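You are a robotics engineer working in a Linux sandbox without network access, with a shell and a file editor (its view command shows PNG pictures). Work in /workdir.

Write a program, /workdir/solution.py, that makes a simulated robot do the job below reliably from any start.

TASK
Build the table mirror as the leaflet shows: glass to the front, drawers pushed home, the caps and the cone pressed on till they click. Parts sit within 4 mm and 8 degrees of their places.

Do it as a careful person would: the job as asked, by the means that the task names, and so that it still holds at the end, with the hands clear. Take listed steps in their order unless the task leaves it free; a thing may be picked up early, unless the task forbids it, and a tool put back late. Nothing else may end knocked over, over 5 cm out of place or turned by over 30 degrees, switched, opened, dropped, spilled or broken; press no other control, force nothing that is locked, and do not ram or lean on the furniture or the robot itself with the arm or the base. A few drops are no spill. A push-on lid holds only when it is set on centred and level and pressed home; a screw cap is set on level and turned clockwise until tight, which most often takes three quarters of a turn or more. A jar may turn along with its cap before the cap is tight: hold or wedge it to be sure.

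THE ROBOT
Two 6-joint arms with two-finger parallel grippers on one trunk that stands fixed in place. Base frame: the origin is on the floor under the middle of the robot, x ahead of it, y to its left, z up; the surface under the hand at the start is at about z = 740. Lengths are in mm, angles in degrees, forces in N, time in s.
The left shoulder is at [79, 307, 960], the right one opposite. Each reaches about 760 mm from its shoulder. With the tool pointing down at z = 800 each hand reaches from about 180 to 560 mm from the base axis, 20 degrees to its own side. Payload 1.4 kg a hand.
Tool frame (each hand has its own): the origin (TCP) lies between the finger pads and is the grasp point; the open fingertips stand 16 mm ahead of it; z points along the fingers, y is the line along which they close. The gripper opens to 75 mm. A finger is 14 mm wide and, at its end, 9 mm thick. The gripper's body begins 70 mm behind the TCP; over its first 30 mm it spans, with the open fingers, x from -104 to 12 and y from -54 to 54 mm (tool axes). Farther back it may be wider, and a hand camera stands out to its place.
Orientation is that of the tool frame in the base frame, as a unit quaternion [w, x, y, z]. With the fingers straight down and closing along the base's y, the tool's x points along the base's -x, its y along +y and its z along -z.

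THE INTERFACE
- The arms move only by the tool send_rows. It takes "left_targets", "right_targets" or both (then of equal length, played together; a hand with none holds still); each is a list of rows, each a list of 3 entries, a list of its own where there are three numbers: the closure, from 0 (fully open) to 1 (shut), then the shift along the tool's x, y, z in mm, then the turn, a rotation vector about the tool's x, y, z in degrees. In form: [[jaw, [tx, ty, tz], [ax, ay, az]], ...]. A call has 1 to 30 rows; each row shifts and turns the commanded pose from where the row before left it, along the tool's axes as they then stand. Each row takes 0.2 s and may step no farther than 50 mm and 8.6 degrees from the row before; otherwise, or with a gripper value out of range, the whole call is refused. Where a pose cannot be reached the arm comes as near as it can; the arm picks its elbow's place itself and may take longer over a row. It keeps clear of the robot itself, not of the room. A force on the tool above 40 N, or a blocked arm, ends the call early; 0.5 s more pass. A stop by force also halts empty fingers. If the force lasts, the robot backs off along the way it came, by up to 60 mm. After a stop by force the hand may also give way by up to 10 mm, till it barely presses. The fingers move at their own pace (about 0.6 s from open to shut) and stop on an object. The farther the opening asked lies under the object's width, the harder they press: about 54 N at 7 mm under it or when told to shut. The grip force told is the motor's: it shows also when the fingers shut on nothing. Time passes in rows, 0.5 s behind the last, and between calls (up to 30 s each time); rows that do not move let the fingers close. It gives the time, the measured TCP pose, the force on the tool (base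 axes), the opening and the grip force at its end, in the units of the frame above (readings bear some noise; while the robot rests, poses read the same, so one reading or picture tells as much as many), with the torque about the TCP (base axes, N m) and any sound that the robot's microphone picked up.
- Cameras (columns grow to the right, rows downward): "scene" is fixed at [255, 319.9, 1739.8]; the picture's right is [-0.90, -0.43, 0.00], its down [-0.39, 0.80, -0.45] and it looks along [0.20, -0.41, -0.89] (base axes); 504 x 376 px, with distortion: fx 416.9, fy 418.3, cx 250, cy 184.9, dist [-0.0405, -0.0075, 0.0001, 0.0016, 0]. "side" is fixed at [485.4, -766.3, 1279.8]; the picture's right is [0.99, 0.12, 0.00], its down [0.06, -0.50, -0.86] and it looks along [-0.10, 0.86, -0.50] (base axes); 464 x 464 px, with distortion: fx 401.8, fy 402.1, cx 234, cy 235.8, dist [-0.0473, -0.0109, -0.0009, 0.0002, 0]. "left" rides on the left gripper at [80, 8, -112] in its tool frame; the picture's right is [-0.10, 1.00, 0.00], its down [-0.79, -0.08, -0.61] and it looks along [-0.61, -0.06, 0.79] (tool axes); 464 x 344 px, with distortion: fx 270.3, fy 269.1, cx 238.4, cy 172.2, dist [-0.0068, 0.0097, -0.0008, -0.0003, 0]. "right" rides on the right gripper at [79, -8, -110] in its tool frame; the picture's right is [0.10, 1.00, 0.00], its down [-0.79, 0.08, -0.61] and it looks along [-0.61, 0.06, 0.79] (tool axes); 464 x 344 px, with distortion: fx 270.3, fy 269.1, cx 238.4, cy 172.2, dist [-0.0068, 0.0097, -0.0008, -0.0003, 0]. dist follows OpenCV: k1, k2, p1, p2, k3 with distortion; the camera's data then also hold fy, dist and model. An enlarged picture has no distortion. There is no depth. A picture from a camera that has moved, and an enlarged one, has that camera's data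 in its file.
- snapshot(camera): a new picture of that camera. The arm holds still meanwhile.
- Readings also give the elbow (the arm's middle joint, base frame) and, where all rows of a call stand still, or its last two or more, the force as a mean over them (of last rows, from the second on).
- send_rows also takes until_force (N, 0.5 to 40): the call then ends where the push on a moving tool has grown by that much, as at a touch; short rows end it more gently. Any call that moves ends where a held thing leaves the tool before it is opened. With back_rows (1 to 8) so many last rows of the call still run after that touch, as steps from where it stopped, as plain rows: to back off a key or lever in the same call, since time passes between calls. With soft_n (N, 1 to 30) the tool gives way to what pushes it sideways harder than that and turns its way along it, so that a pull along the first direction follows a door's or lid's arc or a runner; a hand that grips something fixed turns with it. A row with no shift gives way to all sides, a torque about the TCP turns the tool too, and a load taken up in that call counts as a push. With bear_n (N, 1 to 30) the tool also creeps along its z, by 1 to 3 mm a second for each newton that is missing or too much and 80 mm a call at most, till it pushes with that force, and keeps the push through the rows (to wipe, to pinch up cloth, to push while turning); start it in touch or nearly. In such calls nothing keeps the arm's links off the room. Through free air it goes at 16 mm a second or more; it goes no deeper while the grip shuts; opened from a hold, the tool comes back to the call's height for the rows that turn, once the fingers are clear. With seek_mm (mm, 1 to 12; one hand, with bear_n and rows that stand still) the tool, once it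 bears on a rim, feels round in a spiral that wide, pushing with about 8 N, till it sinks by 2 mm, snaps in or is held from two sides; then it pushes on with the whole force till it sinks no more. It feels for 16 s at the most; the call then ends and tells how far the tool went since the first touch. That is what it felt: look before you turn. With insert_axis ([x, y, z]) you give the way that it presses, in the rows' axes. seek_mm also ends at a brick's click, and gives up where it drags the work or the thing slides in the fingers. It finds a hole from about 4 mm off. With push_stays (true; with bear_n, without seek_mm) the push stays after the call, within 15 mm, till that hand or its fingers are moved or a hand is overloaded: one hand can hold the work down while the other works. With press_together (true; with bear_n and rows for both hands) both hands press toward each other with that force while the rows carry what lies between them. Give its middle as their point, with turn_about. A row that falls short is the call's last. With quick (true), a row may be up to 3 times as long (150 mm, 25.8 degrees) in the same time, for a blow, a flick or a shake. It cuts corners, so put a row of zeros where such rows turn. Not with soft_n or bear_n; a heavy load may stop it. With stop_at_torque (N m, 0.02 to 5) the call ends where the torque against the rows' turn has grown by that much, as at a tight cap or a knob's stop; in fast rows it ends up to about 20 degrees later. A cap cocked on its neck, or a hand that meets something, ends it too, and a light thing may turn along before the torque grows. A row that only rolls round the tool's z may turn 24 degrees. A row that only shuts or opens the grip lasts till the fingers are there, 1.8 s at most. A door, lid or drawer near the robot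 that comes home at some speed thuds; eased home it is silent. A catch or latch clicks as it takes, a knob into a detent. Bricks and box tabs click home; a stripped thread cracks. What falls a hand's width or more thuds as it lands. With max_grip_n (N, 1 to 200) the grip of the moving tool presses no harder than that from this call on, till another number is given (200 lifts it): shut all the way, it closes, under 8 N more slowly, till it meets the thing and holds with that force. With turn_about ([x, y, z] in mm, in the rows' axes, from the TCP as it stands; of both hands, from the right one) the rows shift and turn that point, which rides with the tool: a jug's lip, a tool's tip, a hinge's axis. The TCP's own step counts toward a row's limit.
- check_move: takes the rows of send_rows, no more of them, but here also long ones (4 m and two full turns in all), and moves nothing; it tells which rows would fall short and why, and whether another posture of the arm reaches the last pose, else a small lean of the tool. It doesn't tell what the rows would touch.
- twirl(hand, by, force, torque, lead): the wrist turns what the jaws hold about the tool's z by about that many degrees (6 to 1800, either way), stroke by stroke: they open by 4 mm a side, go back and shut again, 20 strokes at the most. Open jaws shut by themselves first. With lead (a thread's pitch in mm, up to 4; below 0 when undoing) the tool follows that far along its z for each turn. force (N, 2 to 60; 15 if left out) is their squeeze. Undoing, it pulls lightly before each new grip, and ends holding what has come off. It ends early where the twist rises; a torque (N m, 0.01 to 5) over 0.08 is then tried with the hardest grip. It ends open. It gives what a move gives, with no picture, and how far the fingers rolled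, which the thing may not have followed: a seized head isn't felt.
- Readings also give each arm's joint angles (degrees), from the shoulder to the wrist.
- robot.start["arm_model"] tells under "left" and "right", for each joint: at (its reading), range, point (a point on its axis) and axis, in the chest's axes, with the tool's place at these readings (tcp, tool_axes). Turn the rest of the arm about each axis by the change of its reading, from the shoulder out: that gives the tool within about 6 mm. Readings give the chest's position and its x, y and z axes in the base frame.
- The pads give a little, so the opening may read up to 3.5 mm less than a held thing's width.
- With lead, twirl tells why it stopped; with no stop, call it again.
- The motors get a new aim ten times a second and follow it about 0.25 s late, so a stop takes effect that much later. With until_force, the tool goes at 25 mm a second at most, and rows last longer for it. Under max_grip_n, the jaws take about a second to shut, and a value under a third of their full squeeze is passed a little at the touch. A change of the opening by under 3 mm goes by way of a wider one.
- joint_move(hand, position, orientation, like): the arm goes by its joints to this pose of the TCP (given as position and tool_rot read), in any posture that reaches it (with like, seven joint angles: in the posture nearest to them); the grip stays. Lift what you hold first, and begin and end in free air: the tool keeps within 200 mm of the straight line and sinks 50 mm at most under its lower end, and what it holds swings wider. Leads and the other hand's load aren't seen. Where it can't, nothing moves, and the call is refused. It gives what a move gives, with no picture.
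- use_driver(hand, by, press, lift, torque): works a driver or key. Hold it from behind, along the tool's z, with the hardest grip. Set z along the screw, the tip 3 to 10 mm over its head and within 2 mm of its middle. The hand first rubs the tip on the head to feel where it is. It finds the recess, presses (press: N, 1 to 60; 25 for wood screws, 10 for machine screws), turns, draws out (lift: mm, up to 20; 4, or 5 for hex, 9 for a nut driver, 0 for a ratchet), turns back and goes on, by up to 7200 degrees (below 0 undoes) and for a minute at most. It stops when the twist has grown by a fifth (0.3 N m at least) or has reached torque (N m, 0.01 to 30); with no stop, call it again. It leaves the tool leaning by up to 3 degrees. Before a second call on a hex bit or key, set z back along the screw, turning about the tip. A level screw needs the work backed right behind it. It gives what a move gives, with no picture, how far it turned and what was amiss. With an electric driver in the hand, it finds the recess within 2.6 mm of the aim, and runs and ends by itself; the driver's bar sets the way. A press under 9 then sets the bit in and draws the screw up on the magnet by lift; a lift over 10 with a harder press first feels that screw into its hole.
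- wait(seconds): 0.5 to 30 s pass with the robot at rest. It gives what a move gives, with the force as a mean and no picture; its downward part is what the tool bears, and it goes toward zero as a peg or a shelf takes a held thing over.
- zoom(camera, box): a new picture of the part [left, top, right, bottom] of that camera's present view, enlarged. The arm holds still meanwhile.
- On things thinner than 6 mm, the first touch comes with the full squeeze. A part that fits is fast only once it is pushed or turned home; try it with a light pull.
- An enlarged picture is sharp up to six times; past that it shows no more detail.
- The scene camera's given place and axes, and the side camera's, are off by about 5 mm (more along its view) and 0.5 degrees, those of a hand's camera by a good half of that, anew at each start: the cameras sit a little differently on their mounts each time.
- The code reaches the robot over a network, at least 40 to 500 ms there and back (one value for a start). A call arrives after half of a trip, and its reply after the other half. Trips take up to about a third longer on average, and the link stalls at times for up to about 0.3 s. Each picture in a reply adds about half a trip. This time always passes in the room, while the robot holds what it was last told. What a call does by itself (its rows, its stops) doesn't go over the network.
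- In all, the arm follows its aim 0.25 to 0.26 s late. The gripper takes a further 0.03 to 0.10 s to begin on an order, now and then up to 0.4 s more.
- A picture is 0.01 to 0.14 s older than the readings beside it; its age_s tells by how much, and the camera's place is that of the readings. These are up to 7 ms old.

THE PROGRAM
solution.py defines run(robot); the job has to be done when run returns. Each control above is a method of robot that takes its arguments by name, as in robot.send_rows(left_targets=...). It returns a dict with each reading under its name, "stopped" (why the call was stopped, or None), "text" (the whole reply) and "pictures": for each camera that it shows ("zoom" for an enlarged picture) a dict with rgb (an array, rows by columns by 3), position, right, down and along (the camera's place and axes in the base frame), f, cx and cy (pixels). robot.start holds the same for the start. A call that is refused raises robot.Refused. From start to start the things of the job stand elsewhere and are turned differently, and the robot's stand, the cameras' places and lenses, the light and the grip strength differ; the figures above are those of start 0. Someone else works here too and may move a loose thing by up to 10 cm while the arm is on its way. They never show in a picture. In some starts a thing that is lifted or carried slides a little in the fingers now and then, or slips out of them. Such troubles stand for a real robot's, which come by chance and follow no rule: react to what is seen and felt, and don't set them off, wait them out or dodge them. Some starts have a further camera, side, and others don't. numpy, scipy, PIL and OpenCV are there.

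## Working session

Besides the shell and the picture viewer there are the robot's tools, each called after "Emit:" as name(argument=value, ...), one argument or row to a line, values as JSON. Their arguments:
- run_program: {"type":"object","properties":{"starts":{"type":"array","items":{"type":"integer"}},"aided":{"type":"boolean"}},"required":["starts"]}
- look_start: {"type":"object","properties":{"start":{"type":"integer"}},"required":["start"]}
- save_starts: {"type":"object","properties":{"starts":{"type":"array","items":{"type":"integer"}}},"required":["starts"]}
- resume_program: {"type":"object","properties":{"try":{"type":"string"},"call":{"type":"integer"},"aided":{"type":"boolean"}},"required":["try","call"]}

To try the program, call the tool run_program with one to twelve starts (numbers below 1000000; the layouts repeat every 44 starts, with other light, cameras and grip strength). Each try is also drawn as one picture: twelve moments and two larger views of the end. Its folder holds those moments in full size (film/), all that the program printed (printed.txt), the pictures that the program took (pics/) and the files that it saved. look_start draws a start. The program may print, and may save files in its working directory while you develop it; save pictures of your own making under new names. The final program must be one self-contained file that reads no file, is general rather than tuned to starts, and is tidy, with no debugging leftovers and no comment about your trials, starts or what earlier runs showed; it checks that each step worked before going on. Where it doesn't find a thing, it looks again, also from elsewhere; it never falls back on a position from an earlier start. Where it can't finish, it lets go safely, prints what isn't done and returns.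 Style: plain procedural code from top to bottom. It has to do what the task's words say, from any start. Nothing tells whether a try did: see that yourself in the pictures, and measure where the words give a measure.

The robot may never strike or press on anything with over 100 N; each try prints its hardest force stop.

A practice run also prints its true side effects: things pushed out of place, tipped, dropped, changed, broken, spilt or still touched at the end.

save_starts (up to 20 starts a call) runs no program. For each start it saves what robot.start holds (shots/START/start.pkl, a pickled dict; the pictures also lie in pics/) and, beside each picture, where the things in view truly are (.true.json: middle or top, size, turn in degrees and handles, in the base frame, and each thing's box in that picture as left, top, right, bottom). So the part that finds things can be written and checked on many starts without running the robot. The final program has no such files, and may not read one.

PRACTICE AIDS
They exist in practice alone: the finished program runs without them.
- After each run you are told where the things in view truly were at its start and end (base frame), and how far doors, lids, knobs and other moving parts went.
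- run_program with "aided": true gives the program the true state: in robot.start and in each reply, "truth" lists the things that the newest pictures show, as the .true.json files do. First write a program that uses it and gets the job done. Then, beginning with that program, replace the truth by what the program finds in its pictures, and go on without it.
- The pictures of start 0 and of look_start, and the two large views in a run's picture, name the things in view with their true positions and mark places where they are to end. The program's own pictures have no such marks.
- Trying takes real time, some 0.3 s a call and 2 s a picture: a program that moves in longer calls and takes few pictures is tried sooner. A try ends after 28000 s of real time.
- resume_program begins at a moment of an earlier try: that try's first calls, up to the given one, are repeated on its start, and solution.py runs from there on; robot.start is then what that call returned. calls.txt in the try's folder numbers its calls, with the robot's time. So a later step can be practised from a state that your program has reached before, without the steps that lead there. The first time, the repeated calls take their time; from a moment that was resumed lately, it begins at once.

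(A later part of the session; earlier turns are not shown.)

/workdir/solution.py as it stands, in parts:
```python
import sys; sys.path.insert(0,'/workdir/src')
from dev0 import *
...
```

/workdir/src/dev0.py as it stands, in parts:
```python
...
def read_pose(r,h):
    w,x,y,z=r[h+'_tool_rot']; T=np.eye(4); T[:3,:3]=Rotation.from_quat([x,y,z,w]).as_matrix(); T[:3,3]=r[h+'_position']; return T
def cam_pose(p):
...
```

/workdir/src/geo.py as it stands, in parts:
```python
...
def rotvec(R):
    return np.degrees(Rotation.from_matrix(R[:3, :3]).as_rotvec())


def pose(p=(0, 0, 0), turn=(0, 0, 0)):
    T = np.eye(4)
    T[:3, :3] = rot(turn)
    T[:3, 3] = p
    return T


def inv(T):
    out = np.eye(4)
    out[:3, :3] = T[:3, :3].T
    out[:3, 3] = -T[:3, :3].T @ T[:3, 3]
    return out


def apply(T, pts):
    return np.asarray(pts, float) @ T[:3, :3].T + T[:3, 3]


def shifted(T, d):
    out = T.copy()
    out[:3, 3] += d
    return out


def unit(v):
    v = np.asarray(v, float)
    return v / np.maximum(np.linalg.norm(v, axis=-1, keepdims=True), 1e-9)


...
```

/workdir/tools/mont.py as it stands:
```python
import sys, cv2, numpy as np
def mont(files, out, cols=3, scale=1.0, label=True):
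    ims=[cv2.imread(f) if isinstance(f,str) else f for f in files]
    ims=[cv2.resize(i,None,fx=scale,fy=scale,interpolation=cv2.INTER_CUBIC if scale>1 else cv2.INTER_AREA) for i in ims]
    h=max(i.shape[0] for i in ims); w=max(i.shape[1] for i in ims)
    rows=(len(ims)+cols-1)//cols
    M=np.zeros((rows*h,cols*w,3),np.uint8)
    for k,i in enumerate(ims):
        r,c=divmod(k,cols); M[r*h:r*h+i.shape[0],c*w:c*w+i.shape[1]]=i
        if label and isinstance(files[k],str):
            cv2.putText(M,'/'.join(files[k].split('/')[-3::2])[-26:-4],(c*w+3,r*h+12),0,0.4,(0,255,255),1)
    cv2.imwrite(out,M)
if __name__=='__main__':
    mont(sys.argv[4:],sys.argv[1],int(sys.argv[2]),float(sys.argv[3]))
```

```bash
cd /workdir; cat runs/004*/printed.txt; ls runs/004*/pics/*.png | xargs -n1 basename | tr '\n' ' '
```

```text
right (485, -272, 830) [ 428. -264.  906.] [ 6. 18. 99. 47. 92.  5.] 41.0
right (530, -272, 830) [ 522. -264.  915.] [  4.  72.  14. 109.  89.   4.] -59.0
right (485, -272, 830) [ 466. -334.  914.] [ -5.  31.  79.  69.  75. -85.] 19.4
right (517, -57, 790) [407. -99. 906.] [30. 21. 97. 42. 92.  5.] 45.8
right (517, -57, 790) [493. -61. 893.] [ 29.  74.  14. 102.  90.  -1.] -65.6
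right (380, -290, 765) [ 318. -282.  845.] [  5. -13. 152.   9.  93.   4.] 23.1
left (396, 186, 765) [367. 178. 823.] [ 21.  22. 115.  34.  94.  21.] 54.5
left (396, 186, 765) [384. 208. 826.] [ 20.  25. 110.  42.  85. -60.] 45.6
left (373, -65, 756) [351. -52. 817.] [50. 53. 63. 58. 90.  0.] 30.3
left (517, -57, 790) [413.  -6. 906.] [41. 36. 74. 50. 94. 11.] 37.9
000_left.png 000_right.png 000_scene.png 000_side.png 001_zoom.png 002_zoom.png 003_zoom.png 004_zoom.png 005_zoom.png 006_zoom.png 007_zoom.png 008_zoom.png 009_zoom.png 014_right.png 015_zoom.png 016_zoom.png 017_zoom.png 021_right.png 022_zoom.png 023_zoom.png 024_zoom.png 028_right.png 029_zoom.png 030_zoom.png 031_zoom.png 032_zoom.png 036_right.png 037_zoom.png 038_zoom.png 043_left.png 044_zoom.png 048_left.png 049_zoom.png 053_left.png 054_zoom.png 057_left.png 058_zoom.png 060_zoom.png 
```

```bash
cd /workdir; P=runs/004_start0/pics; python3 tools/mont.py v/a.png 3 1 $P/00[1-9]_zoom.png; python3 tools/mont.py v/b.png 4 0.9 $P/0[1-3]*.png; python3 tools/mont.py v/c.png 3 1 $P/0[4-6]*.png
```

```text
(no output)
```

View /workdir/v/a.png

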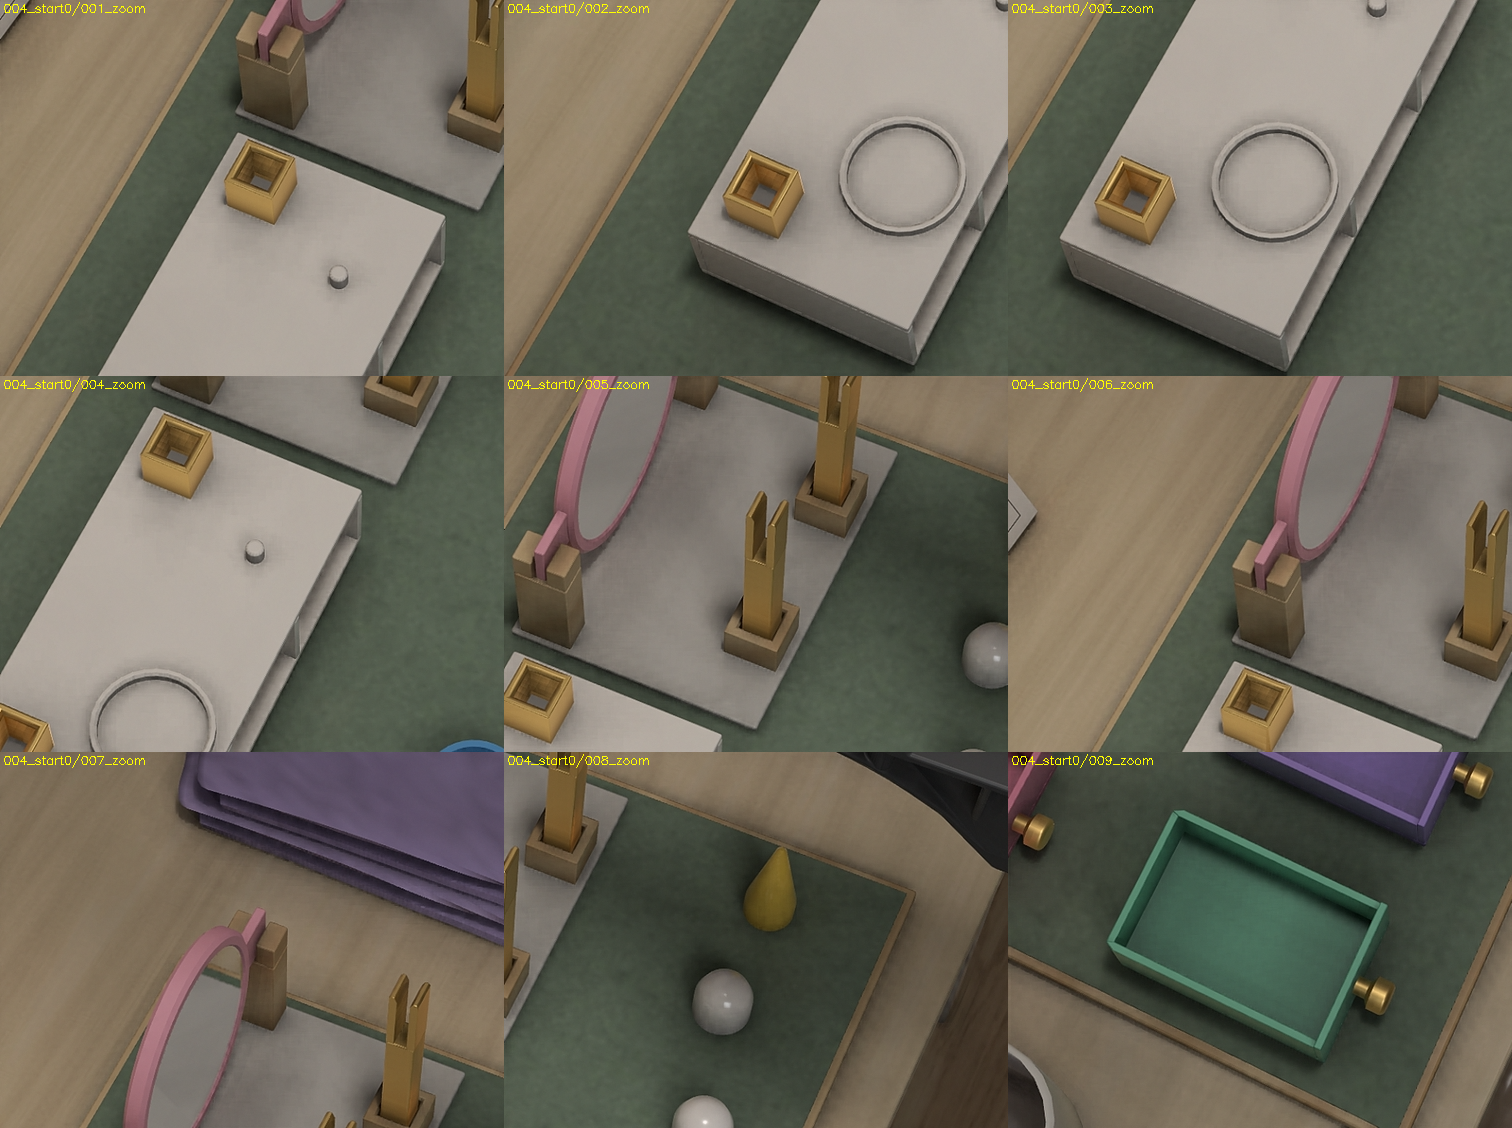

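View /workdir/v/b.png

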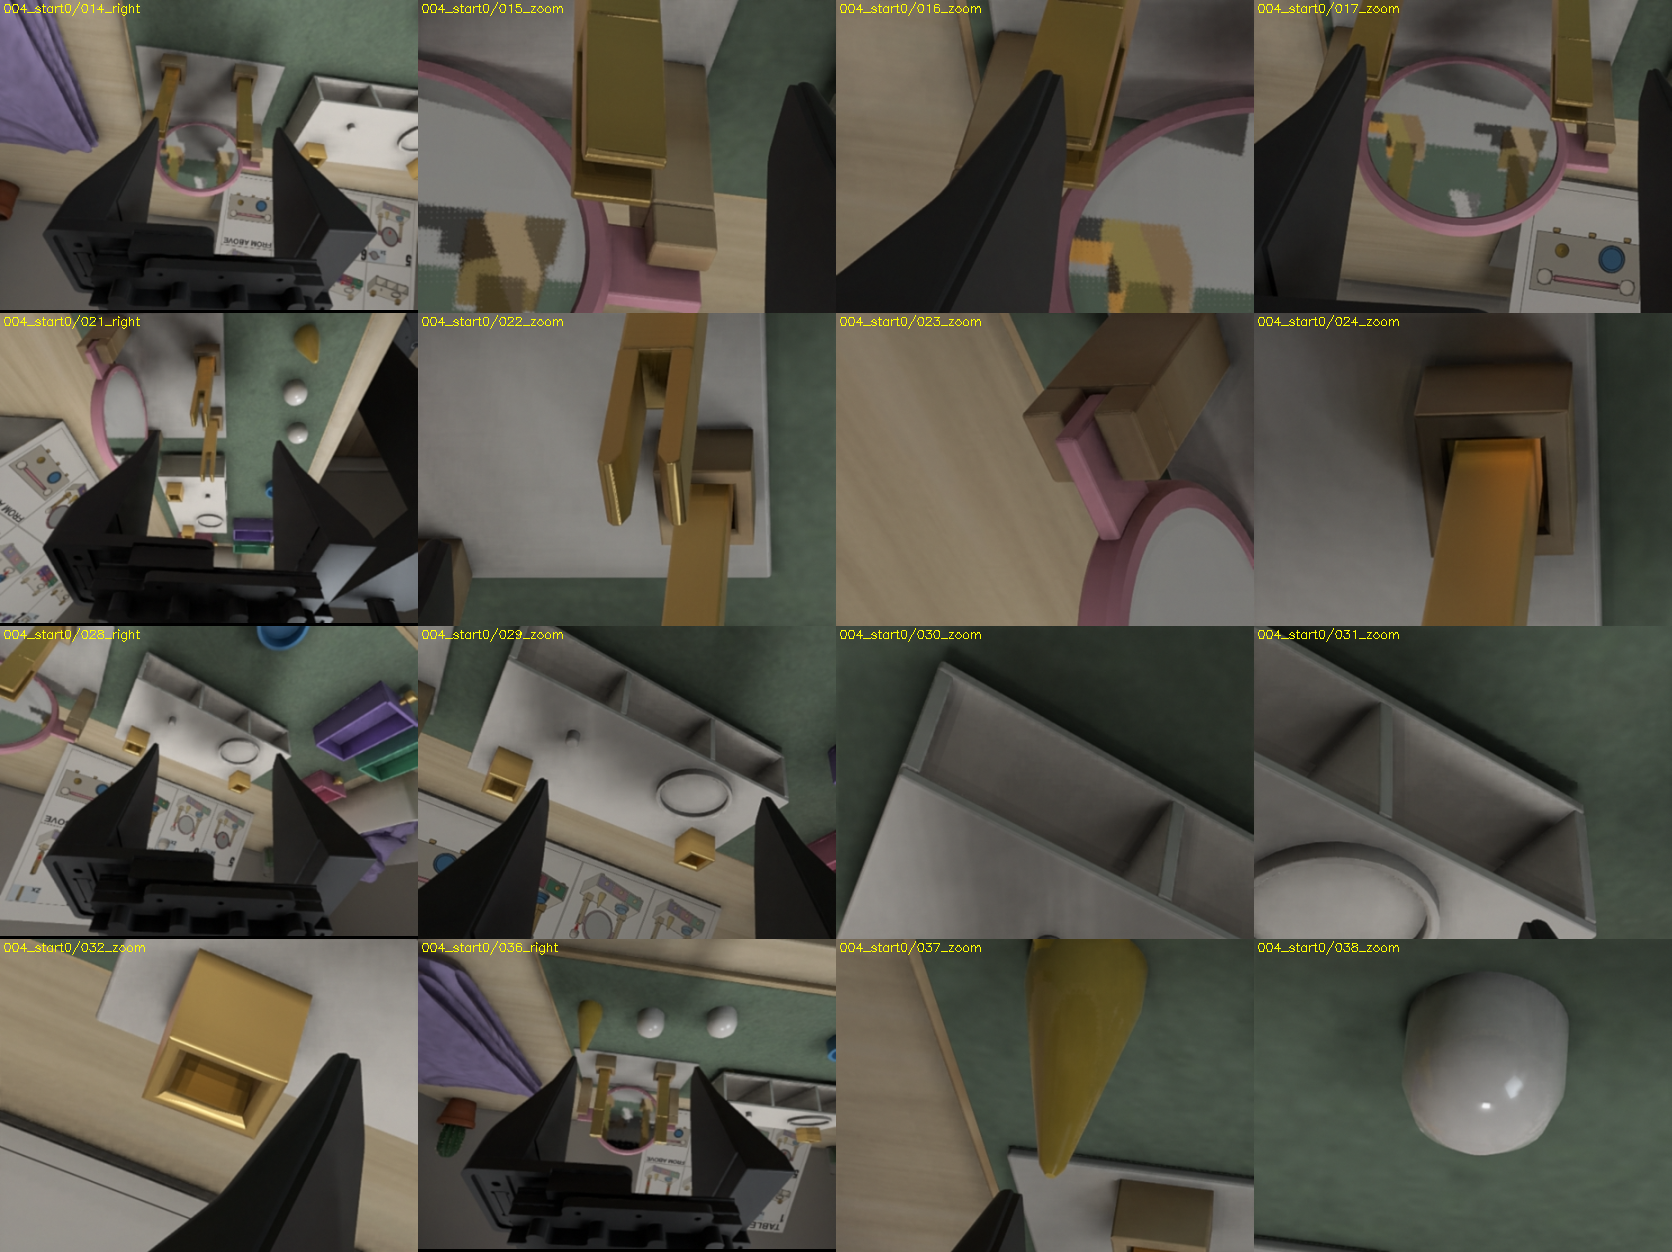

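View /workdir/v/c.png

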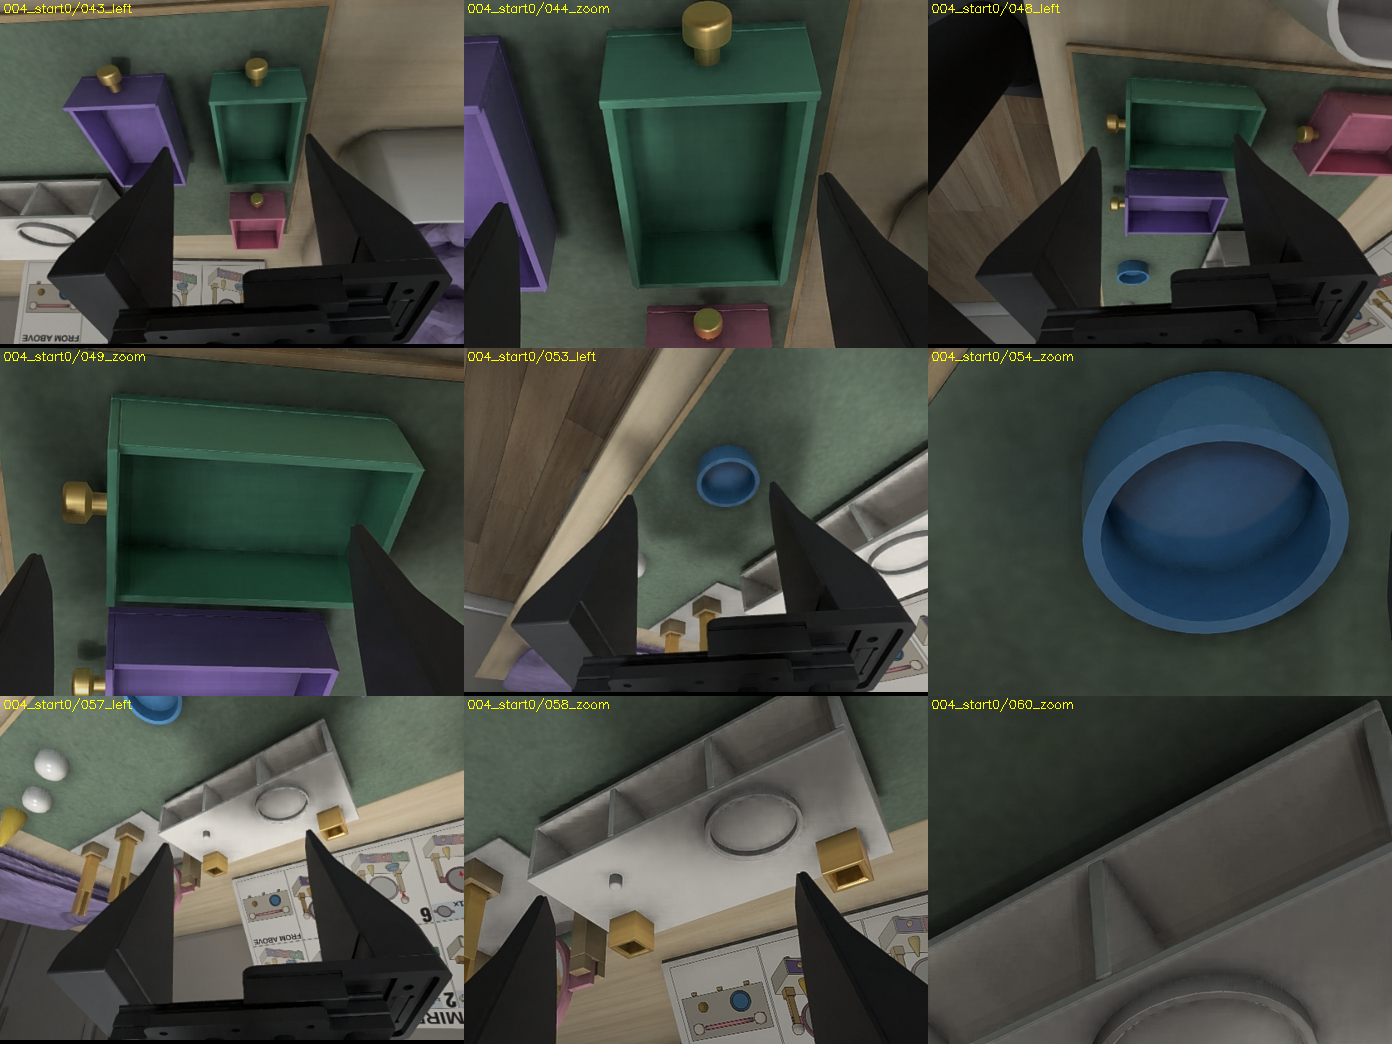

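```bash
cd /workdir; cat > src/shape.py <<'E'
from geo import *
from scipy.spatial import ConvexHull


# ---------------------------------------------------------------- shapes made of convex solids

def box(xs, ys, zs):
    return np.array([(x, y, z) for x in xs for y in ys for z in zs], float)


def circle(r, z, at=(0, 0), n=24):
    a = np.arange(n) * 2 * np.pi / n
    r = r * 2 / (1 + np.cos(np.pi / n))
    return np.c_[at[0] + r * np.cos(a), at[1] + r * np.sin(a), np.full(n, float(z))]


def turned(profile, at=(0, 0), n=24):
    return np.vstack([circle(r, z, at, n) for r, z in profile])


def along_y(pts, height=0.0):
    """Lay a shape that was turned about z along y."""
    return np.c_[pts[:, 0], pts[:, 2], pts[:, 1] + height]


def quad(xs, ys, zs):
    return box(xs, ys, zs)[[0, 1, 3, 2]]


def hull_of(pts):
    """Faces (as planes), edges (ends and both face normals) and triangles of a convex solid."""
    hull = ConvexHull(pts)
    edges = []
    for i, tri in enumerate(hull.simplices):
        for k, j in enumerate(hull.neighbors[i]):
            if j > i and hull.equations[i, :3] @ hull.equations[j, :3] < 0.99999:
                a, b = np.delete(tri, k)
                edges.append((pts[a], pts[b], hull.equations[i, :3], hull.equations[j, :3]))
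    return np.unique(hull.equations.round(6), axis=0), edges, hull


def depth_in(shape, pts):
    """Distance of points from each solid of a shape, below 0 inside (a lower bound outside)."""
    planes = shape['planes']
    return np.maximum.reduceat(pts @ planes[:, :3].T + planes[:, 3], shape['first'], axis=1)


def make_shape(solids, lines=(), step=1.5, skin_step=5.0):
    """A shape from (points, colour) solids and closed lines, given as (points, normal), on their faces."""
    hulls = [hull_of(np.asarray(p, float)) for p, _ in solids]
    shape = {'planes': np.vstack([h[0] for h in hulls]),
             'first': np.cumsum([0] + [len(h[0]) for h in hulls[:-1]]),
             'corners': np.vstack([p for p, _ in solids])}
    colours = np.array([c for _, c in solids])
    edges = [e + (k,) for k, h in enumerate(hulls) for e in h[1]]
    for pts, normal in lines:
        edges += [(a, b, normal, normal, -1) for a, b in zip(pts, np.roll(pts, -1, axis=0))]
    rows = []
    for a, b, n1, n2, owner in edges:
        length = np.linalg.norm(b - a)
        n = max(1, round(length / step))
        rows += [np.r_[a + (b - a) * (i + 0.5) / n, (b - a) / length, n1, n2, owner, length / n] for i in range(n)]
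    rows = np.array(rows)
    p, n1, n2, owner = rows[:, :3], rows[:, 6:9], rows[:, 9:12], rows[:, 12].astype(int)
    sharp = (np.sum(n1 * n2, axis=1) < 0.8) | (owner < 0)
    alike = colours[owner][:, None] == colours[None, :]
    covered = [((depth_in(shape, p + 0.2 * d) < 0) & alike).any(axis=1) for d in (n1 - n2, n2 - n1, n1 + n2)]
    seam = sharp & (owner >= 0) & (covered[0] | covered[1]) & ~covered[2]
    shape.update(edge=p[~seam], way=rows[~seam, 3:6], n1=n1[~seam], n2=n2[~seam], sharp=sharp[~seam],
                 length=rows[~seam, 13])
    rng = np.random.default_rng(0)
    skin = []
    for (pts, colour), (_, _, hull) in zip(solids, hulls):
        tri = np.asarray(pts, float)[hull.simplices]
        area = np.linalg.norm(np.cross(tri[:, 1] - tri[:, 0], tri[:, 2] - tri[:, 0]), axis=1) / 2
        n = int(area.sum() / skin_step ** 2) + 1
        pick = np.searchsorted(np.cumsum(area), (np.arange(n) + 0.5) / n * area.sum())
        mix = rng.dirichlet((1, 1, 1), n)
        skin.append((np.einsum('nk,nkd->nd', mix, tri[pick]), hull.equations[pick, :3], np.full(n, colour)))
    p, normal, colour = (np.concatenate(x) for x in zip(*skin))
    outside = depth_in(shape, p + 0.2 * normal).min(axis=1) > 0
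    shape.update(skin=p[outside], skin_normal=normal[outside], skin_colour=colour[outside])
    shape['middle'] = (shape['corners'].min(axis=0) + shape['corners'].max(axis=0)) / 2
    shape['radius'] = np.linalg.norm(shape['corners'] - shape['middle'], axis=1).max()
    return shape


def hidden_by(shape, T, eye, pts, grow):
    """Which points the shape at pose T, grown by some mm, hides from the eye."""
    back = inv(T)
    eye = apply(back, eye)
    rays = apply(back, pts) - eye
    to_middle = shape['middle'] - eye
    reach = np.clip(rays @ to_middle / np.sum(rays * rays, axis=1), 0, 1)
    near = np.linalg.norm(rays * reach[:, None] - to_middle, axis=1) < shape['radius'] + abs(grow)
    out = np.zeros(len(pts), bool)
    if near.any():
        planes = shape['planes']
        slope = rays[near] @ planes[:, :3].T
        slope[np.abs(slope) < 1e-9] = 1e-9
        t = (grow - planes[:, :3] @ eye - planes[:, 3]) / slope
        enter = np.maximum.reduceat(np.where(slope < 0, t, 0), shape['first'], axis=1)
        leave = np.minimum.reduceat(np.where(slope > 0, t, 1), shape['first'], axis=1)
        out[near] = (np.maximum(enter, 0) < np.minimum(leave, 1)).any(axis=1)
    return out
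E
cat > tools/pmodels.py <<'E'
# parametric models (development: for measuring)
import sys; sys.path.insert(0,'/workdir/src')
from shape import *
UP,FRONT=np.array([0,0,1.]),np.array([0,-1.,0])
PAR=dict(
 chest=dict(L=98,D=50,z0=6,z1=52,o0=10,o1=48,w=60,pitch=64,sx=73,sy=32,so=12,si=9,sz=74,rx=-42,ry=-16,ro=26,ri=23,rz=57,px=48,py=-16,pr=4,pz=60),
 drawer=dict(fw=29,fh=34,ft=3,bw=28,bh=32,bl=90,t=3,kr=7,k0=15,k1=8,kz=17,sr=3.5,cy=6,cz=6,fb=0.01),
 post=dict(a=7,h=107,d=79,s=3.5,c=2.5,ch=4),
 mirror=dict(R=58,r=51,t=5,tx=80.5,tt=2.5,t0=-12,t1=12),
 stand=dict(L=84,D=62,h=4,px=40,py=-45,po=12,pi=8,pz=20,mx=72,my=45,ma=7,mb=12,mz=66,ms=4,mz0=52),
 cap=dict(r0=12.5,r1=13.5,z1=10,r2=12,z2=16,r3=8,z3=20,h=22),
 cone=dict(r0=11,r1=12,z1=8,r2=2,h=50),
 dish=dict(r=22,ri=19,h=16),
 board=dict(L=300,D=150,Li=296,Di=146),
)
def build(name,p):
    g=type('P',(),p)
    if name=='chest':
        S=[(box((-g.L,g.L),(-g.D,g.D),(g.z0,g.z1)),'white')]
        S+=[(box((s*g.sx-g.so,s*g.sx+g.so),(g.sy-g.so,g.sy+g.so),(g.z1,g.sz)),'gold') for s in(-1,1)]
        S+=[(turned([(g.ro,g.z1),(g.ro,g.rz)],(g.rx,g.ry),32),'white'),(turned([(g.pr,g.z1),(g.pr,g.pz)],(g.px,g.py),12),'white')]
        Ln=[(quad((k*g.pitch-g.w/2,k*g.pitch+g.w/2),(-g.D,),(g.o0,g.o1)),FRONT) for k in(-1,0,1)]
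        Ln+=[(circle(g.ri,g.rz,(g.rx,g.ry),32),UP)]+[(quad((s*g.sx-g.si,s*g.sx+g.si),(g.sy-g.si,g.sy+g.si),(g.sz,)),UP) for s in(-1,1)]
        return S,Ln
    if name=='drawer':  # origin: foot of the front face
        S=[(box((-g.fw,g.fw),(0,g.ft),(g.fb,g.fh)),'green'),
           (np.vstack([box((-g.bw,g.bw),(g.ft,g.bl-g.cy),(0,g.bh)),box((-g.bw,g.bw),(g.bl,),(g.cz,g.bh))]),'green'),
           (along_y(turned([(g.kr,-g.k0),(g.kr,-g.k1)],n=16),g.kz),'gold'),(along_y(turned([(g.sr,-g.k1),(g.sr,0)],n=12),g.kz),'gold')]
        return S,[(quad((-g.bw+g.t,g.bw-g.t),(g.ft+.5,g.bl-g.t),(g.bh,)),UP)]
    if name=='post':
        S=[(box((-g.a,g.a),(-g.a,g.a),(0,g.d)),'gold')]
        S+=[(np.vstack([box((-g.a,g.a),(s*g.s,s*g.a),(g.d,g.h-g.ch)),box((-g.a,g.a),(s*(g.s+g.c),s*g.a),(g.h,))]),'gold') for s in(-1,1)]
        return S,[]
    if name=='mirror':
        S=[(along_y(turned([(g.R,-g.t),(g.R,g.t)],n=48)),'pink')]+[(box((s*55,s*g.tx),(-g.tt,g.tt),(g.t0,g.t1)),'pink') for s in(-1,1)]
        return S,[(along_y(circle(g.r,-g.t,n=48)),FRONT)]
    if name=='stand':
        S=[(box((-g.L,g.L),(-g.D,g.D),(0,g.h)),'white')]
        S+=[(box((s*g.px-g.po,s*g.px+g.po),(g.py-g.po,g.py+g.po),(g.h,g.pz)),'wood') for s in(-1,1)]
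        for s in(-1,1):
            xs=(s*g.mx-g.ma,s*g.mx+g.ma)
            S+=[(box(xs,(g.my-g.mb,g.my+g.mb),(g.h,g.mz0)),'wood')]+[(box(xs,(g.my+k*g.ms,g.my+k*g.mb),(g.mz0,g.mz)),'wood') for k in(-1,1)]
        return S,[(quad((s*g.px-g.pi,s*g.px+g.pi),(g.py-g.pi,g.py+g.pi),(g.pz,)),UP) for s in(-1,1)]
    if name=='cap': return [(turned([(g.r0,0),(g.r1,g.z1),(g.r2,g.z2),(g.r3,g.z3),(2,g.h)]),'white')],[]
    if name=='cone': return [(turned([(g.r0,0),(g.r1,g.z1),(g.r2,g.h)]),'yellow')],[]
    if name=='dish': return [(turned([(g.r,0),(g.r,g.h)],n=32),'blue')],[(circle(g.ri,g.h,n=32),UP)]
    if name=='board': return [(box((-g.L,g.L),(-g.D,g.D),(-8,0)),'felt')],[(quad((-g.Li,g.Li),(-g.Di,g.Di),(0,)),UP)]
E
cat > src/see.py <<'E'
from shape import *


# ---------------------------------------------------------------- pictures and outline matching

def make_view(pic):
    """A picture without distortion, with its camera and its edge strength by direction."""
    rgb = np.ascontiguousarray(pic['rgb'])
    K = np.array([[pic['f'], 0, pic['cx']], [0, pic.get('fy', pic['f']), pic['cy']], [0, 0, 1.0]])
    if pic.get('dist') is not None:
        maps = cv2.initUndistortRectifyMap(K, np.array(pic['dist'], float), None, K, rgb.shape[1::-1], cv2.CV_32F)
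        rgb = cv2.remap(rgb, *maps, cv2.INTER_LINEAR, borderMode=cv2.BORDER_REPLICATE)
    u, _, vt = np.linalg.svd(np.c_[pic['right'], pic['down'], pic['along']])
    told = shifted(np.eye(4), pic['position'])
    told[:3, :3] = u @ vt
    tone = cv2.GaussianBlur(np.log(rgb.astype(np.float32) + 25), (0, 0), 0.8)
    tone = 2.0 * tone - tone.mean(axis=2, keepdims=True)
    gx, gy = (cv2.Sobel(tone, cv2.CV_32F, *d, scale=1 / 8) for d in ((1, 0), (0, 1)))
    floor = max(0.006, 2.5 * float(np.median(np.sqrt((gx * gx + gy * gy).mean(axis=2)))))
    return {'rgb': rgb, 'K': K, 'told': told, 'cam': told, 'gx': gx, 'gy': gy, 'floor': floor,
            'size': np.array(rgb.shape[1::-1])}


def project(view, pts):
    c = apply(inv(view['cam']), pts)
    depth = np.maximum(c[..., 2], 1.0)
    return c[..., :2] / depth[..., None] * np.diag(view['K'])[:2] + view['K'][:2, 2], depth


def in_picture(view, uv, border=3):
    return ((uv >= border) & (uv <= view['size'] - 1 - border)).all(axis=-1)


def unhidden(view, pts, own, others):
    eye = view['cam'][:3, 3]
    keep = np.arange(len(pts))
    for (shape, T), grow in [(o, -0.25) for o in own] + [(o[:2], o[2]) for o in others]:
        keep = keep[~hidden_by(shape, T, eye, pts[keep], grow)]
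    return keep


def outline(view, things, others=(), spacing=4.0, border=3):
    """Points on the edges of (shape, pose) things that the view shows: place, direction, weight, thing."""
    parts = []
    for k, (shape, T) in enumerate(things):
        sight = unit(apply(inv(T), view['cam'][:3, 3]) - shape['edge'])
        a, b = np.sum(sight * shape['n1'], axis=1), np.sum(sight * shape['n2'], axis=1)
        rim = a * b < 0
        i = np.flatnonzero(rim | (shape['sharp'] & (np.minimum(a, b) > 0.1)))
        pts, way = apply(T, shape['edge'][i]), shape['way'][i] @ T[:3, :3].T
        uv, depth = project(view, pts)
        span = np.linalg.norm(project(view, pts + way)[0] - uv, axis=1) * shape['length'][i]
        span[~in_picture(view, uv, border) | (depth < 20)] = 0
        chosen = np.diff(np.cumsum(np.minimum(span / spacing, 1)) // 1, prepend=0) > 0
        weight = np.where(rim[i], 1.0, 0.5) * np.clip(span / spacing, 1, 3)
        parts.append(np.c_[pts, way, weight, np.full(len(i), k)][chosen])
    rows = np.vstack(parts)
    rows = rows[unhidden(view, rows[:, :3], things, others)]
    return rows[:, :3], rows[:, 3:6], rows[:, 6], rows[:, 7].astype(int)


def edge_normals(view, pts, way):
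    uv = project(view, pts)[0]
    t = unit(project(view, pts + 0.1 * way)[0] - uv)
    return uv, np.c_[-t[:, 1], t[:, 0]]


def edge_strength(view, gx, gy, nx, ny):
    """How clearly there is an edge across the normal, and the raw gradient."""
    across = np.sqrt(np.mean((gx * nx + gy * ny) ** 2, axis=-1))
    along = np.sqrt(np.mean((gy * nx - gx * ny) ** 2, axis=-1))
    g = np.maximum(across - 1.5 * along, 0)
    return g / (g + 2 * view['floor']), across


def edges_near(view, uv, normal, reach):
    """Offsets (px) and strengths of the edges met along each normal."""
    steps = np.arange(-reach - 1, reach + 2, dtype=np.float32)
    side = np.c_[normal[:, 1], -normal[:, 0]]
    gx = gy = 0
    for s in (-1.5, 0, 1.5):
        at = ((uv + s * side)[:, None] + steps[None, :, None] * normal[:, None]).astype(np.float32)
        gx = gx + cv2.remap(view['gx'], at, None, cv2.INTER_LINEAR) / 3
        gy = gy + cv2.remap(view['gy'], at, None, cv2.INTER_LINEAR) / 3
    strength, g = edge_strength(view, gx, gy, normal[:, 0, None, None], normal[:, 1, None, None])
    a, b, c = g[:, :-2], g[:, 1:-1], g[:, 2:]
    peak = (b > a) & (b >= c) & (strength[:, 1:-1] > 0.2)
    offset = steps[1:-1] + np.where(peak, 0.5 * (a - c) / np.minimum(a - 2 * b + c, -1e-9), 0)
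    return offset, np.where(peak, strength[:, 1:-1], 0)


def best_edges(offset, strength, expected, sigma):
    like = strength ** 2 * np.exp(-0.5 * ((offset - expected[:, None]) / sigma[:, None]) ** 2)
    i, j = np.arange(len(like)), like.argmax(axis=1)
    return offset[i, j], strength[i, j], like[i, j]


def pixel_slopes(view, pts, normal, pivot):
    """Pixels along the normals for each mm of shift and each degree of turn about the pivot."""
    R = view['cam'][:3, :3]
    c = (pts - view['cam'][:3, 3]) @ R
    n = normal * np.diag(view['K'])[:2]
    d = (np.c_[n, -np.sum(n * c[:, :2], axis=1) / c[:, 2]] / c[:, 2:]) @ R.T
    return np.c_[d, np.radians(np.cross(pts - pivot, d))]


def motion(x, pivot):
    return pose(pivot + x[:3], x[3:]) @ pose(-pivot)


def as_vector(M, pivot):
    return np.r_[apply(M, pivot) - pivot, rotvec(M)]


def refine(views, things, others, pivot, prior, start=None, blur=(6, 4, 2.5, 1.5, 1.2), spacing=4.0):
    """The motion that lays the things' edges on those in the views, its information and the share that fits.

    prior is the information (6 x 6: mm of shift, degrees of turn about the pivot) that they have not moved.
    """
    M = np.eye(4) if start is None else start
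    info, share, amount = prior, np.zeros(len(things)), np.zeros(len(things))
    for sigma in blur:
        now = [(shape, M @ T) for shape, T in things]
        here = apply(M, pivot)
        rows = []
        for view in views:
            pts, way, weight, owner = outline(view, now, others, spacing)
            if len(pts):
                uv, normal = edge_normals(view, pts, way)
                scale = view['K'][0, 0] / project(view, pts)[1]
                rows.append((pixel_slopes(view, pts, normal, here), weight, owner, np.hypot(1.0, 0.3 * scale))
                            + edges_near(view, uv, normal, int(2.5 * sigma) + 4))
        if not rows:
            return M, prior, np.zeros(len(things)), np.zeros(len(things))
        J, weight, owner, noise, offset, strength = (np.concatenate(x) for x in zip(*rows))
        x0, x = as_vector(M, pivot), np.zeros(6)
        for _ in range(4):
            found, clear, like = best_edges(offset, strength, J @ x, sigma * noise)
            w = 0.15 * weight * like / (noise * max(1.0, sigma / 2)) ** 2
            info = prior + J.T @ (w[:, None] * J)
            x = np.linalg.solve(info, J.T @ (w * found) - prior @ x0)
        M = motion(x, here) @ M
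        fits = np.minimum(clear / 0.5, 1) * np.exp(-0.5 * ((found - J @ x) / noise) ** 2)
        amount = np.bincount(owner, weight, len(things))
        share = np.bincount(owner, weight * fits, len(things)) / np.maximum(amount, 1e-6)
    return M, info, share, amount
E
cat > tools/dv.py <<'E'
import sys,pickle,json,glob; sys.path.insert(0,'/workdir/src'); sys.path.insert(0,'/workdir/tools')
from see import *
from kin import *
from mont import mont
np.set_printoptions(precision=2,suppress=True,linewidth=200)
def draw(view,things,others=(),scale=1.5,col=(0,255,255),im=None,text=None):
    if im is None: im=cv2.resize(view['rgb'][...,::-1],None,fx=scale,fy=scale,interpolation=cv2.INTER_CUBIC).copy()
    if things:
        pts,way,w,o=outline(view,things,others,spacing=4)
        for p in project(view,pts)[0]:
            q=(p+0.5)*scale-0.5
            cv2.circle(im,(int(q[0]*16),int(q[1]*16)),10,col,-1,cv2.LINE_AA,4)
    if text: cv2.putText(im,text,(3,14),0,0.45,(255,255,255),1)
    return im
E
cat > tools/m1.py <<'E'
from dv import *
from pmodels import *
L=pickle.load(open('/workdir/runs/004_start0/log.pkl','rb'))
SH={k:make_shape(*build(k,p)) for k,p in PAR.items()}
B=pose((472,-68,748),(0,0,-89))
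W=dict(board=B,chest=B@pose((-10,45,0)),stand=B@pose((205,55,0)),post1=B@pose((165,10,4)),post2=B@pose((245,10,4)),mirror=B@pose((205,100,64)),
 drawer1=B@pose((-255,-72-37.5,0)),drawer2=B@pose((-165,-72-37.5,0)),drawer3=B@pose((-255,75-37.5,0)),dish=pose((373,-65,748)),cap1=pose((369,-204,748)),cap2=pose((386,-269,748)),cone=pose((387,-329,748)))
th=[(SH[k.rstrip('123')],T) for k,T in W.items()]
if __name__=='__main__':
    V=[make_view(l['pic']) for l in L[:9]]
    import time;t=time.time()
    M,info,sh,am=refine(V,th,[],np.array([470,-70,770.]),np.eye(6)*1e-2,blur=(12,12,8,6,4,2.5,1.5))
    print(time.time()-t,as_vector(M,np.array([470,-70,770.])),dict(zip(W,sh.round(2))))
    mont([draw(V[i],[(s,M@T) for s,T in th]) for i in (0,2,4,8)],'/workdir/v/a.png',2,1)
E
cd tools; python3 m1.py
```

```text
3.587354898452759 [ 0.21 -0.94  2.68 -0.12 -0.22 -0.1 ] {'board': np.float64(0.64), 'chest': np.float64(0.52), 'stand': np.float64(0.57), 'post1': np.float64(0.73), 'post2': np.float64(0.71), 'mirror': np.float64(0.62), 'drawer1': np.float64(0.41), 'drawer2': np.float64(0.27), 'drawer3': np.float64(0.38), 'dish': np.float64(0.71), 'cap1': np.float64(0.35), 'cap2': np.float64(0.46), 'cone': np.float64(0.38)}
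```

View /workdir/v/a.png

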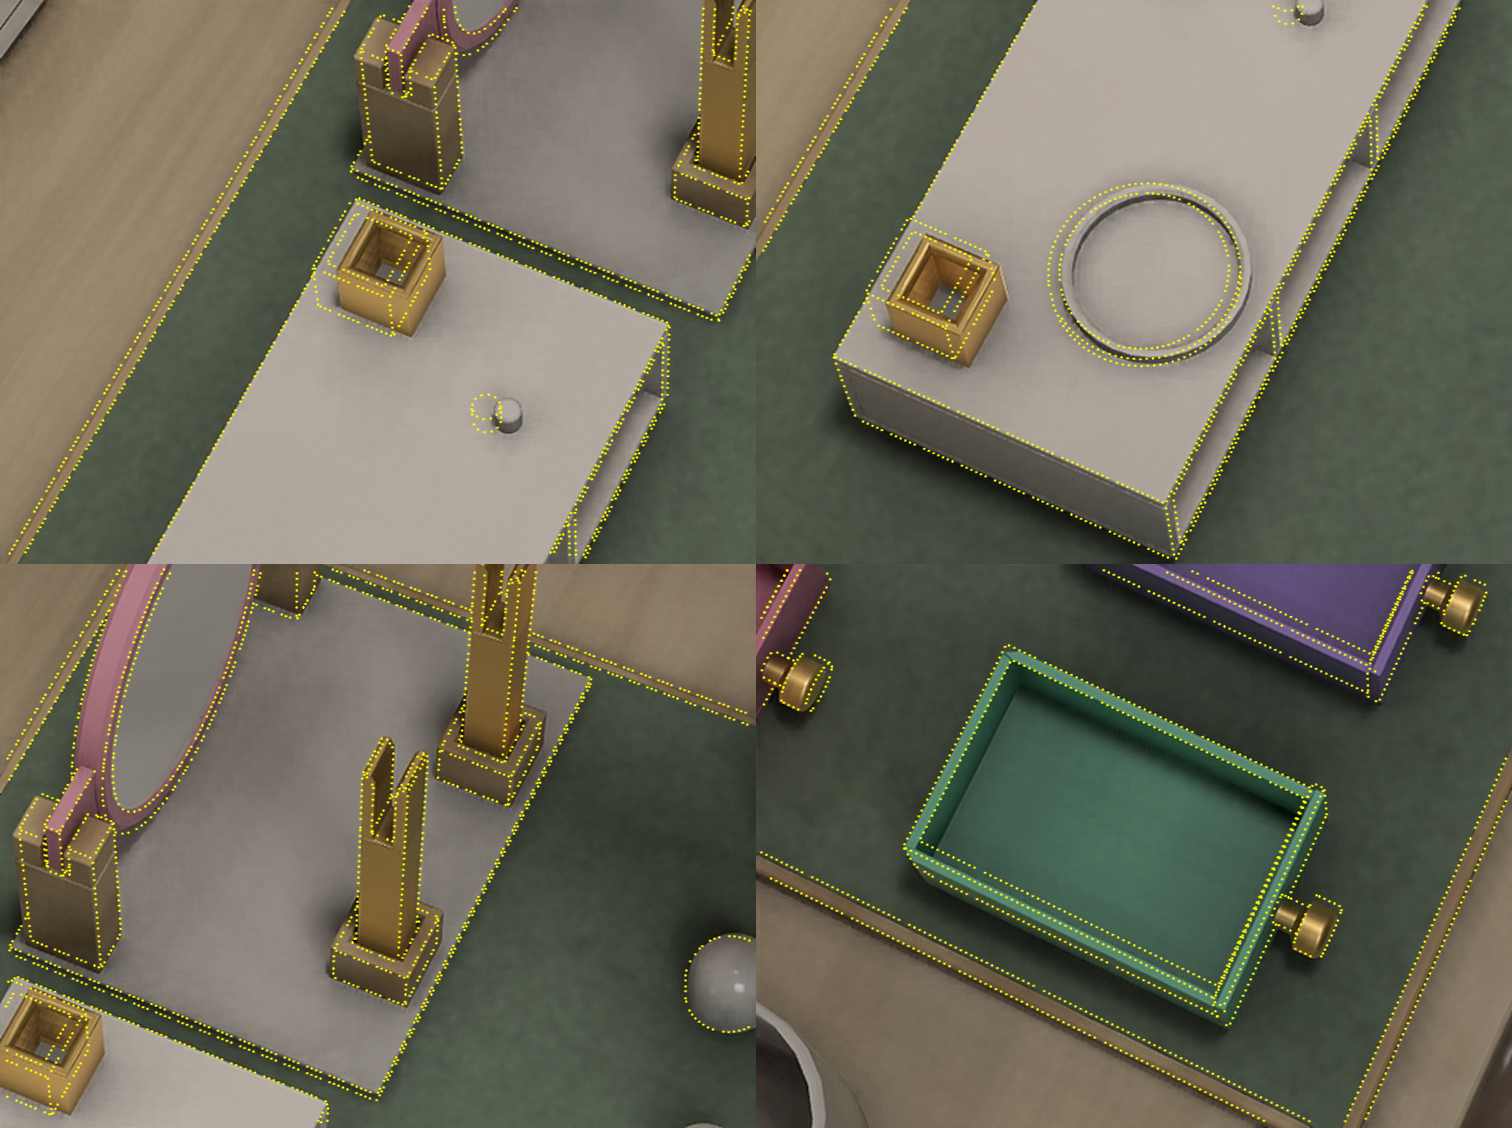

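```bash
cd /workdir/tools; sed -i 's/sx=73,sy=32/sx=72,sy=28/; s/rx=-42,ry=-16/rx=-42,ry=-20/; s/px=48,py=-16/px=50,py=-22/' pmodels.py
cat >> dv.py <<'E'
def truth_world(things):
    W={};n={'post':0,'cap':0}
    for t in things:
        nm=t['name']; c=np.array(t['centre'])
        if 'yaw' not in t: continue
        T=pose(c,(0,0,t['yaw']))
        if 'chest' in nm: W['chest']=T@pose((0,0,-37))
        elif 'drawer' in nm: W[nm.split()[0]]=T@pose((0,-37.5,-17))
        elif 'cap' in nm: n['cap']+=1; W[f"cap{n['cap']}"]=T@pose((0,0,-11))
        elif 'post' in nm: n['post']+=1; W[f"post{n['post']}"]=T@pose((0,0,-53.5))
        elif 'round' in nm: W['mirror']=T
        elif 'dish' in nm: W['dish']=T@pose((0,0,-8))
        elif 'cone' in nm: W['cone']=T@pose((0,0,-25))
        elif 'stand' in nm: W['stand']=T@pose((0,0,-33))
        elif 'board' in nm: W['board']=T@pose((0,0,4))
    return W
def start_truth(s):
    T={}
    for f in glob.glob(f'/workdir/shots/{s}/pics/*.true.json'):
        for t in json.load(open(f))['things']: T[(t['name'],tuple(t['centre']))]=t
    return list(T.values())
E
cat > c1.py <<'E'
from dv import *
from pmodels import *
import collections
SH={k:make_shape(*build(k,p),skin_step=3 if k!='board' else 10) for k,p in PAR.items()}
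for c in('green','pink','purple'): SH[c]=SH['drawer']
R=collections.defaultdict(list)
for s in range(20):
    st=pickle.load(open(f'/workdir/shots/{s}/start.pkl','rb')); W=truth_world(start_truth(s))
    for cam in('scene','side'):
        v=make_view(st['pictures'][cam]); th=[(SH[k.rstrip('12')],T) for k,T in W.items()]
        M,info,sh,am=refine([v],th,[],np.array([470,0,770.]),np.diag([1e-2]*3+[1]*3),blur=(5,3,2))
        th=[(a,M@T) for a,T in th]
        lg=np.log(v['rgb'].astype(float)+4); out={}
        for (k,_),(sh_,T) in zip(W.items(),th):
            P=apply(T,sh_['skin']);N=sh_['skin_normal']@T[:3,:3].T
            ok=np.sum(N*unit(v['cam'][:3,3]-P),axis=1)>0.3
            uv=project(v,P)[0]; ok&=in_picture(v,uv); i=np.flatnonzero(ok); i=i[unhidden(v,P[i],th,[])]
            for col in set(sh_['skin_colour'][i]):
                j=i[sh_['skin_colour'][i]==col]; px=lg[uv[j,1].round().astype(int),uv[j,0].round().astype(int)]
                px=px[px.max(axis=1)>np.log(60)]
                if len(px)>15: out[k.rstrip('12')+'.'+col]=np.median(np.c_[px[:,0]-px[:,1],px[:,2]-px[:,1],px[:,1]],axis=0)
        if 'board.felt' in out:
            R['felt raw'].append(out['board.felt'])
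            for k in out: R[k].append(out[k]-out['board.felt'])
for k,x in sorted(R.items()):
    x=np.array(x); print(f'{k:16s}',len(x),np.median(x,axis=0),np.percentile(x,8,axis=0),np.percentile(x,92,axis=0))
E
python3 c1.py
```

```text
board.felt       36 [0. 0. 0.] [0. 0. 0.] [0. 0. 0.]
cap.white        36 [0.13 0.1  0.22] [ 0.11  0.05 -0.28] [0.15 0.12 0.49]
chest.gold       36 [ 0.29 -0.24  0.21] [ 0.17 -0.33 -0.09] [ 0.31 -0.02  0.3 ]
chest.white      36 [0.14 0.11 0.54] [ 0.11  0.09 -0.02] [0.15 0.14 0.67]
cone.yellow      36 [ 0.27 -0.5  -0.24] [ 0.21 -0.56 -0.61] [ 0.32 -0.42  0.07]
dish.blue        34 [-0.32  0.4  -0.16] [-0.4   0.27 -0.5 ] [-0.08  0.44  0.23]
felt raw         36 [-0.11 -0.16  4.74] [-0.15 -0.22  4.61] [-0.06 -0.11  4.9 ]
green.gold       28 [ 0.12 -0.16 -0.02] [ 0.02 -0.22 -0.36] [0.19 0.05 0.21]
green.green      36 [-0.29 -0.01 -0.26] [-0.43 -0.1  -0.4 ] [-0.17  0.07  0.21]
mirror.pink      36 [0.29 0.14 0.14] [ 0.13  0.11 -0.12] [0.4  0.2  0.29]
pink.gold        28 [ 0.29 -0.14 -0.08] [ 0.2  -0.18 -0.3 ] [ 0.38 -0.03  0.17]
pink.green       35 [ 0.58  0.3  -0.39] [ 0.51  0.25 -0.71] [0.67 0.31 0.02]
post.gold        35 [ 0.32 -0.33 -0.11] [ 0.2  -0.39 -0.26] [ 0.36 -0.11  0.09]
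purple.gold      23 [ 0.21 -0.12 -0.2 ] [ 0.15 -0.17 -0.52] [0.24 0.12 0.  ]
purple.green     36 [ 0.26  0.54 -0.61] [ 0.12  0.19 -0.86] [ 0.36  0.77 -0.03]
stand.white      36 [0.14 0.12 0.27] [ 0.13  0.1  -0.25] [0.15 0.13 0.41]
stand.wood       36 [ 0.28 -0.11 -0.33] [ 0.21 -0.15 -0.54] [ 0.31 -0.02 -0.03]
```

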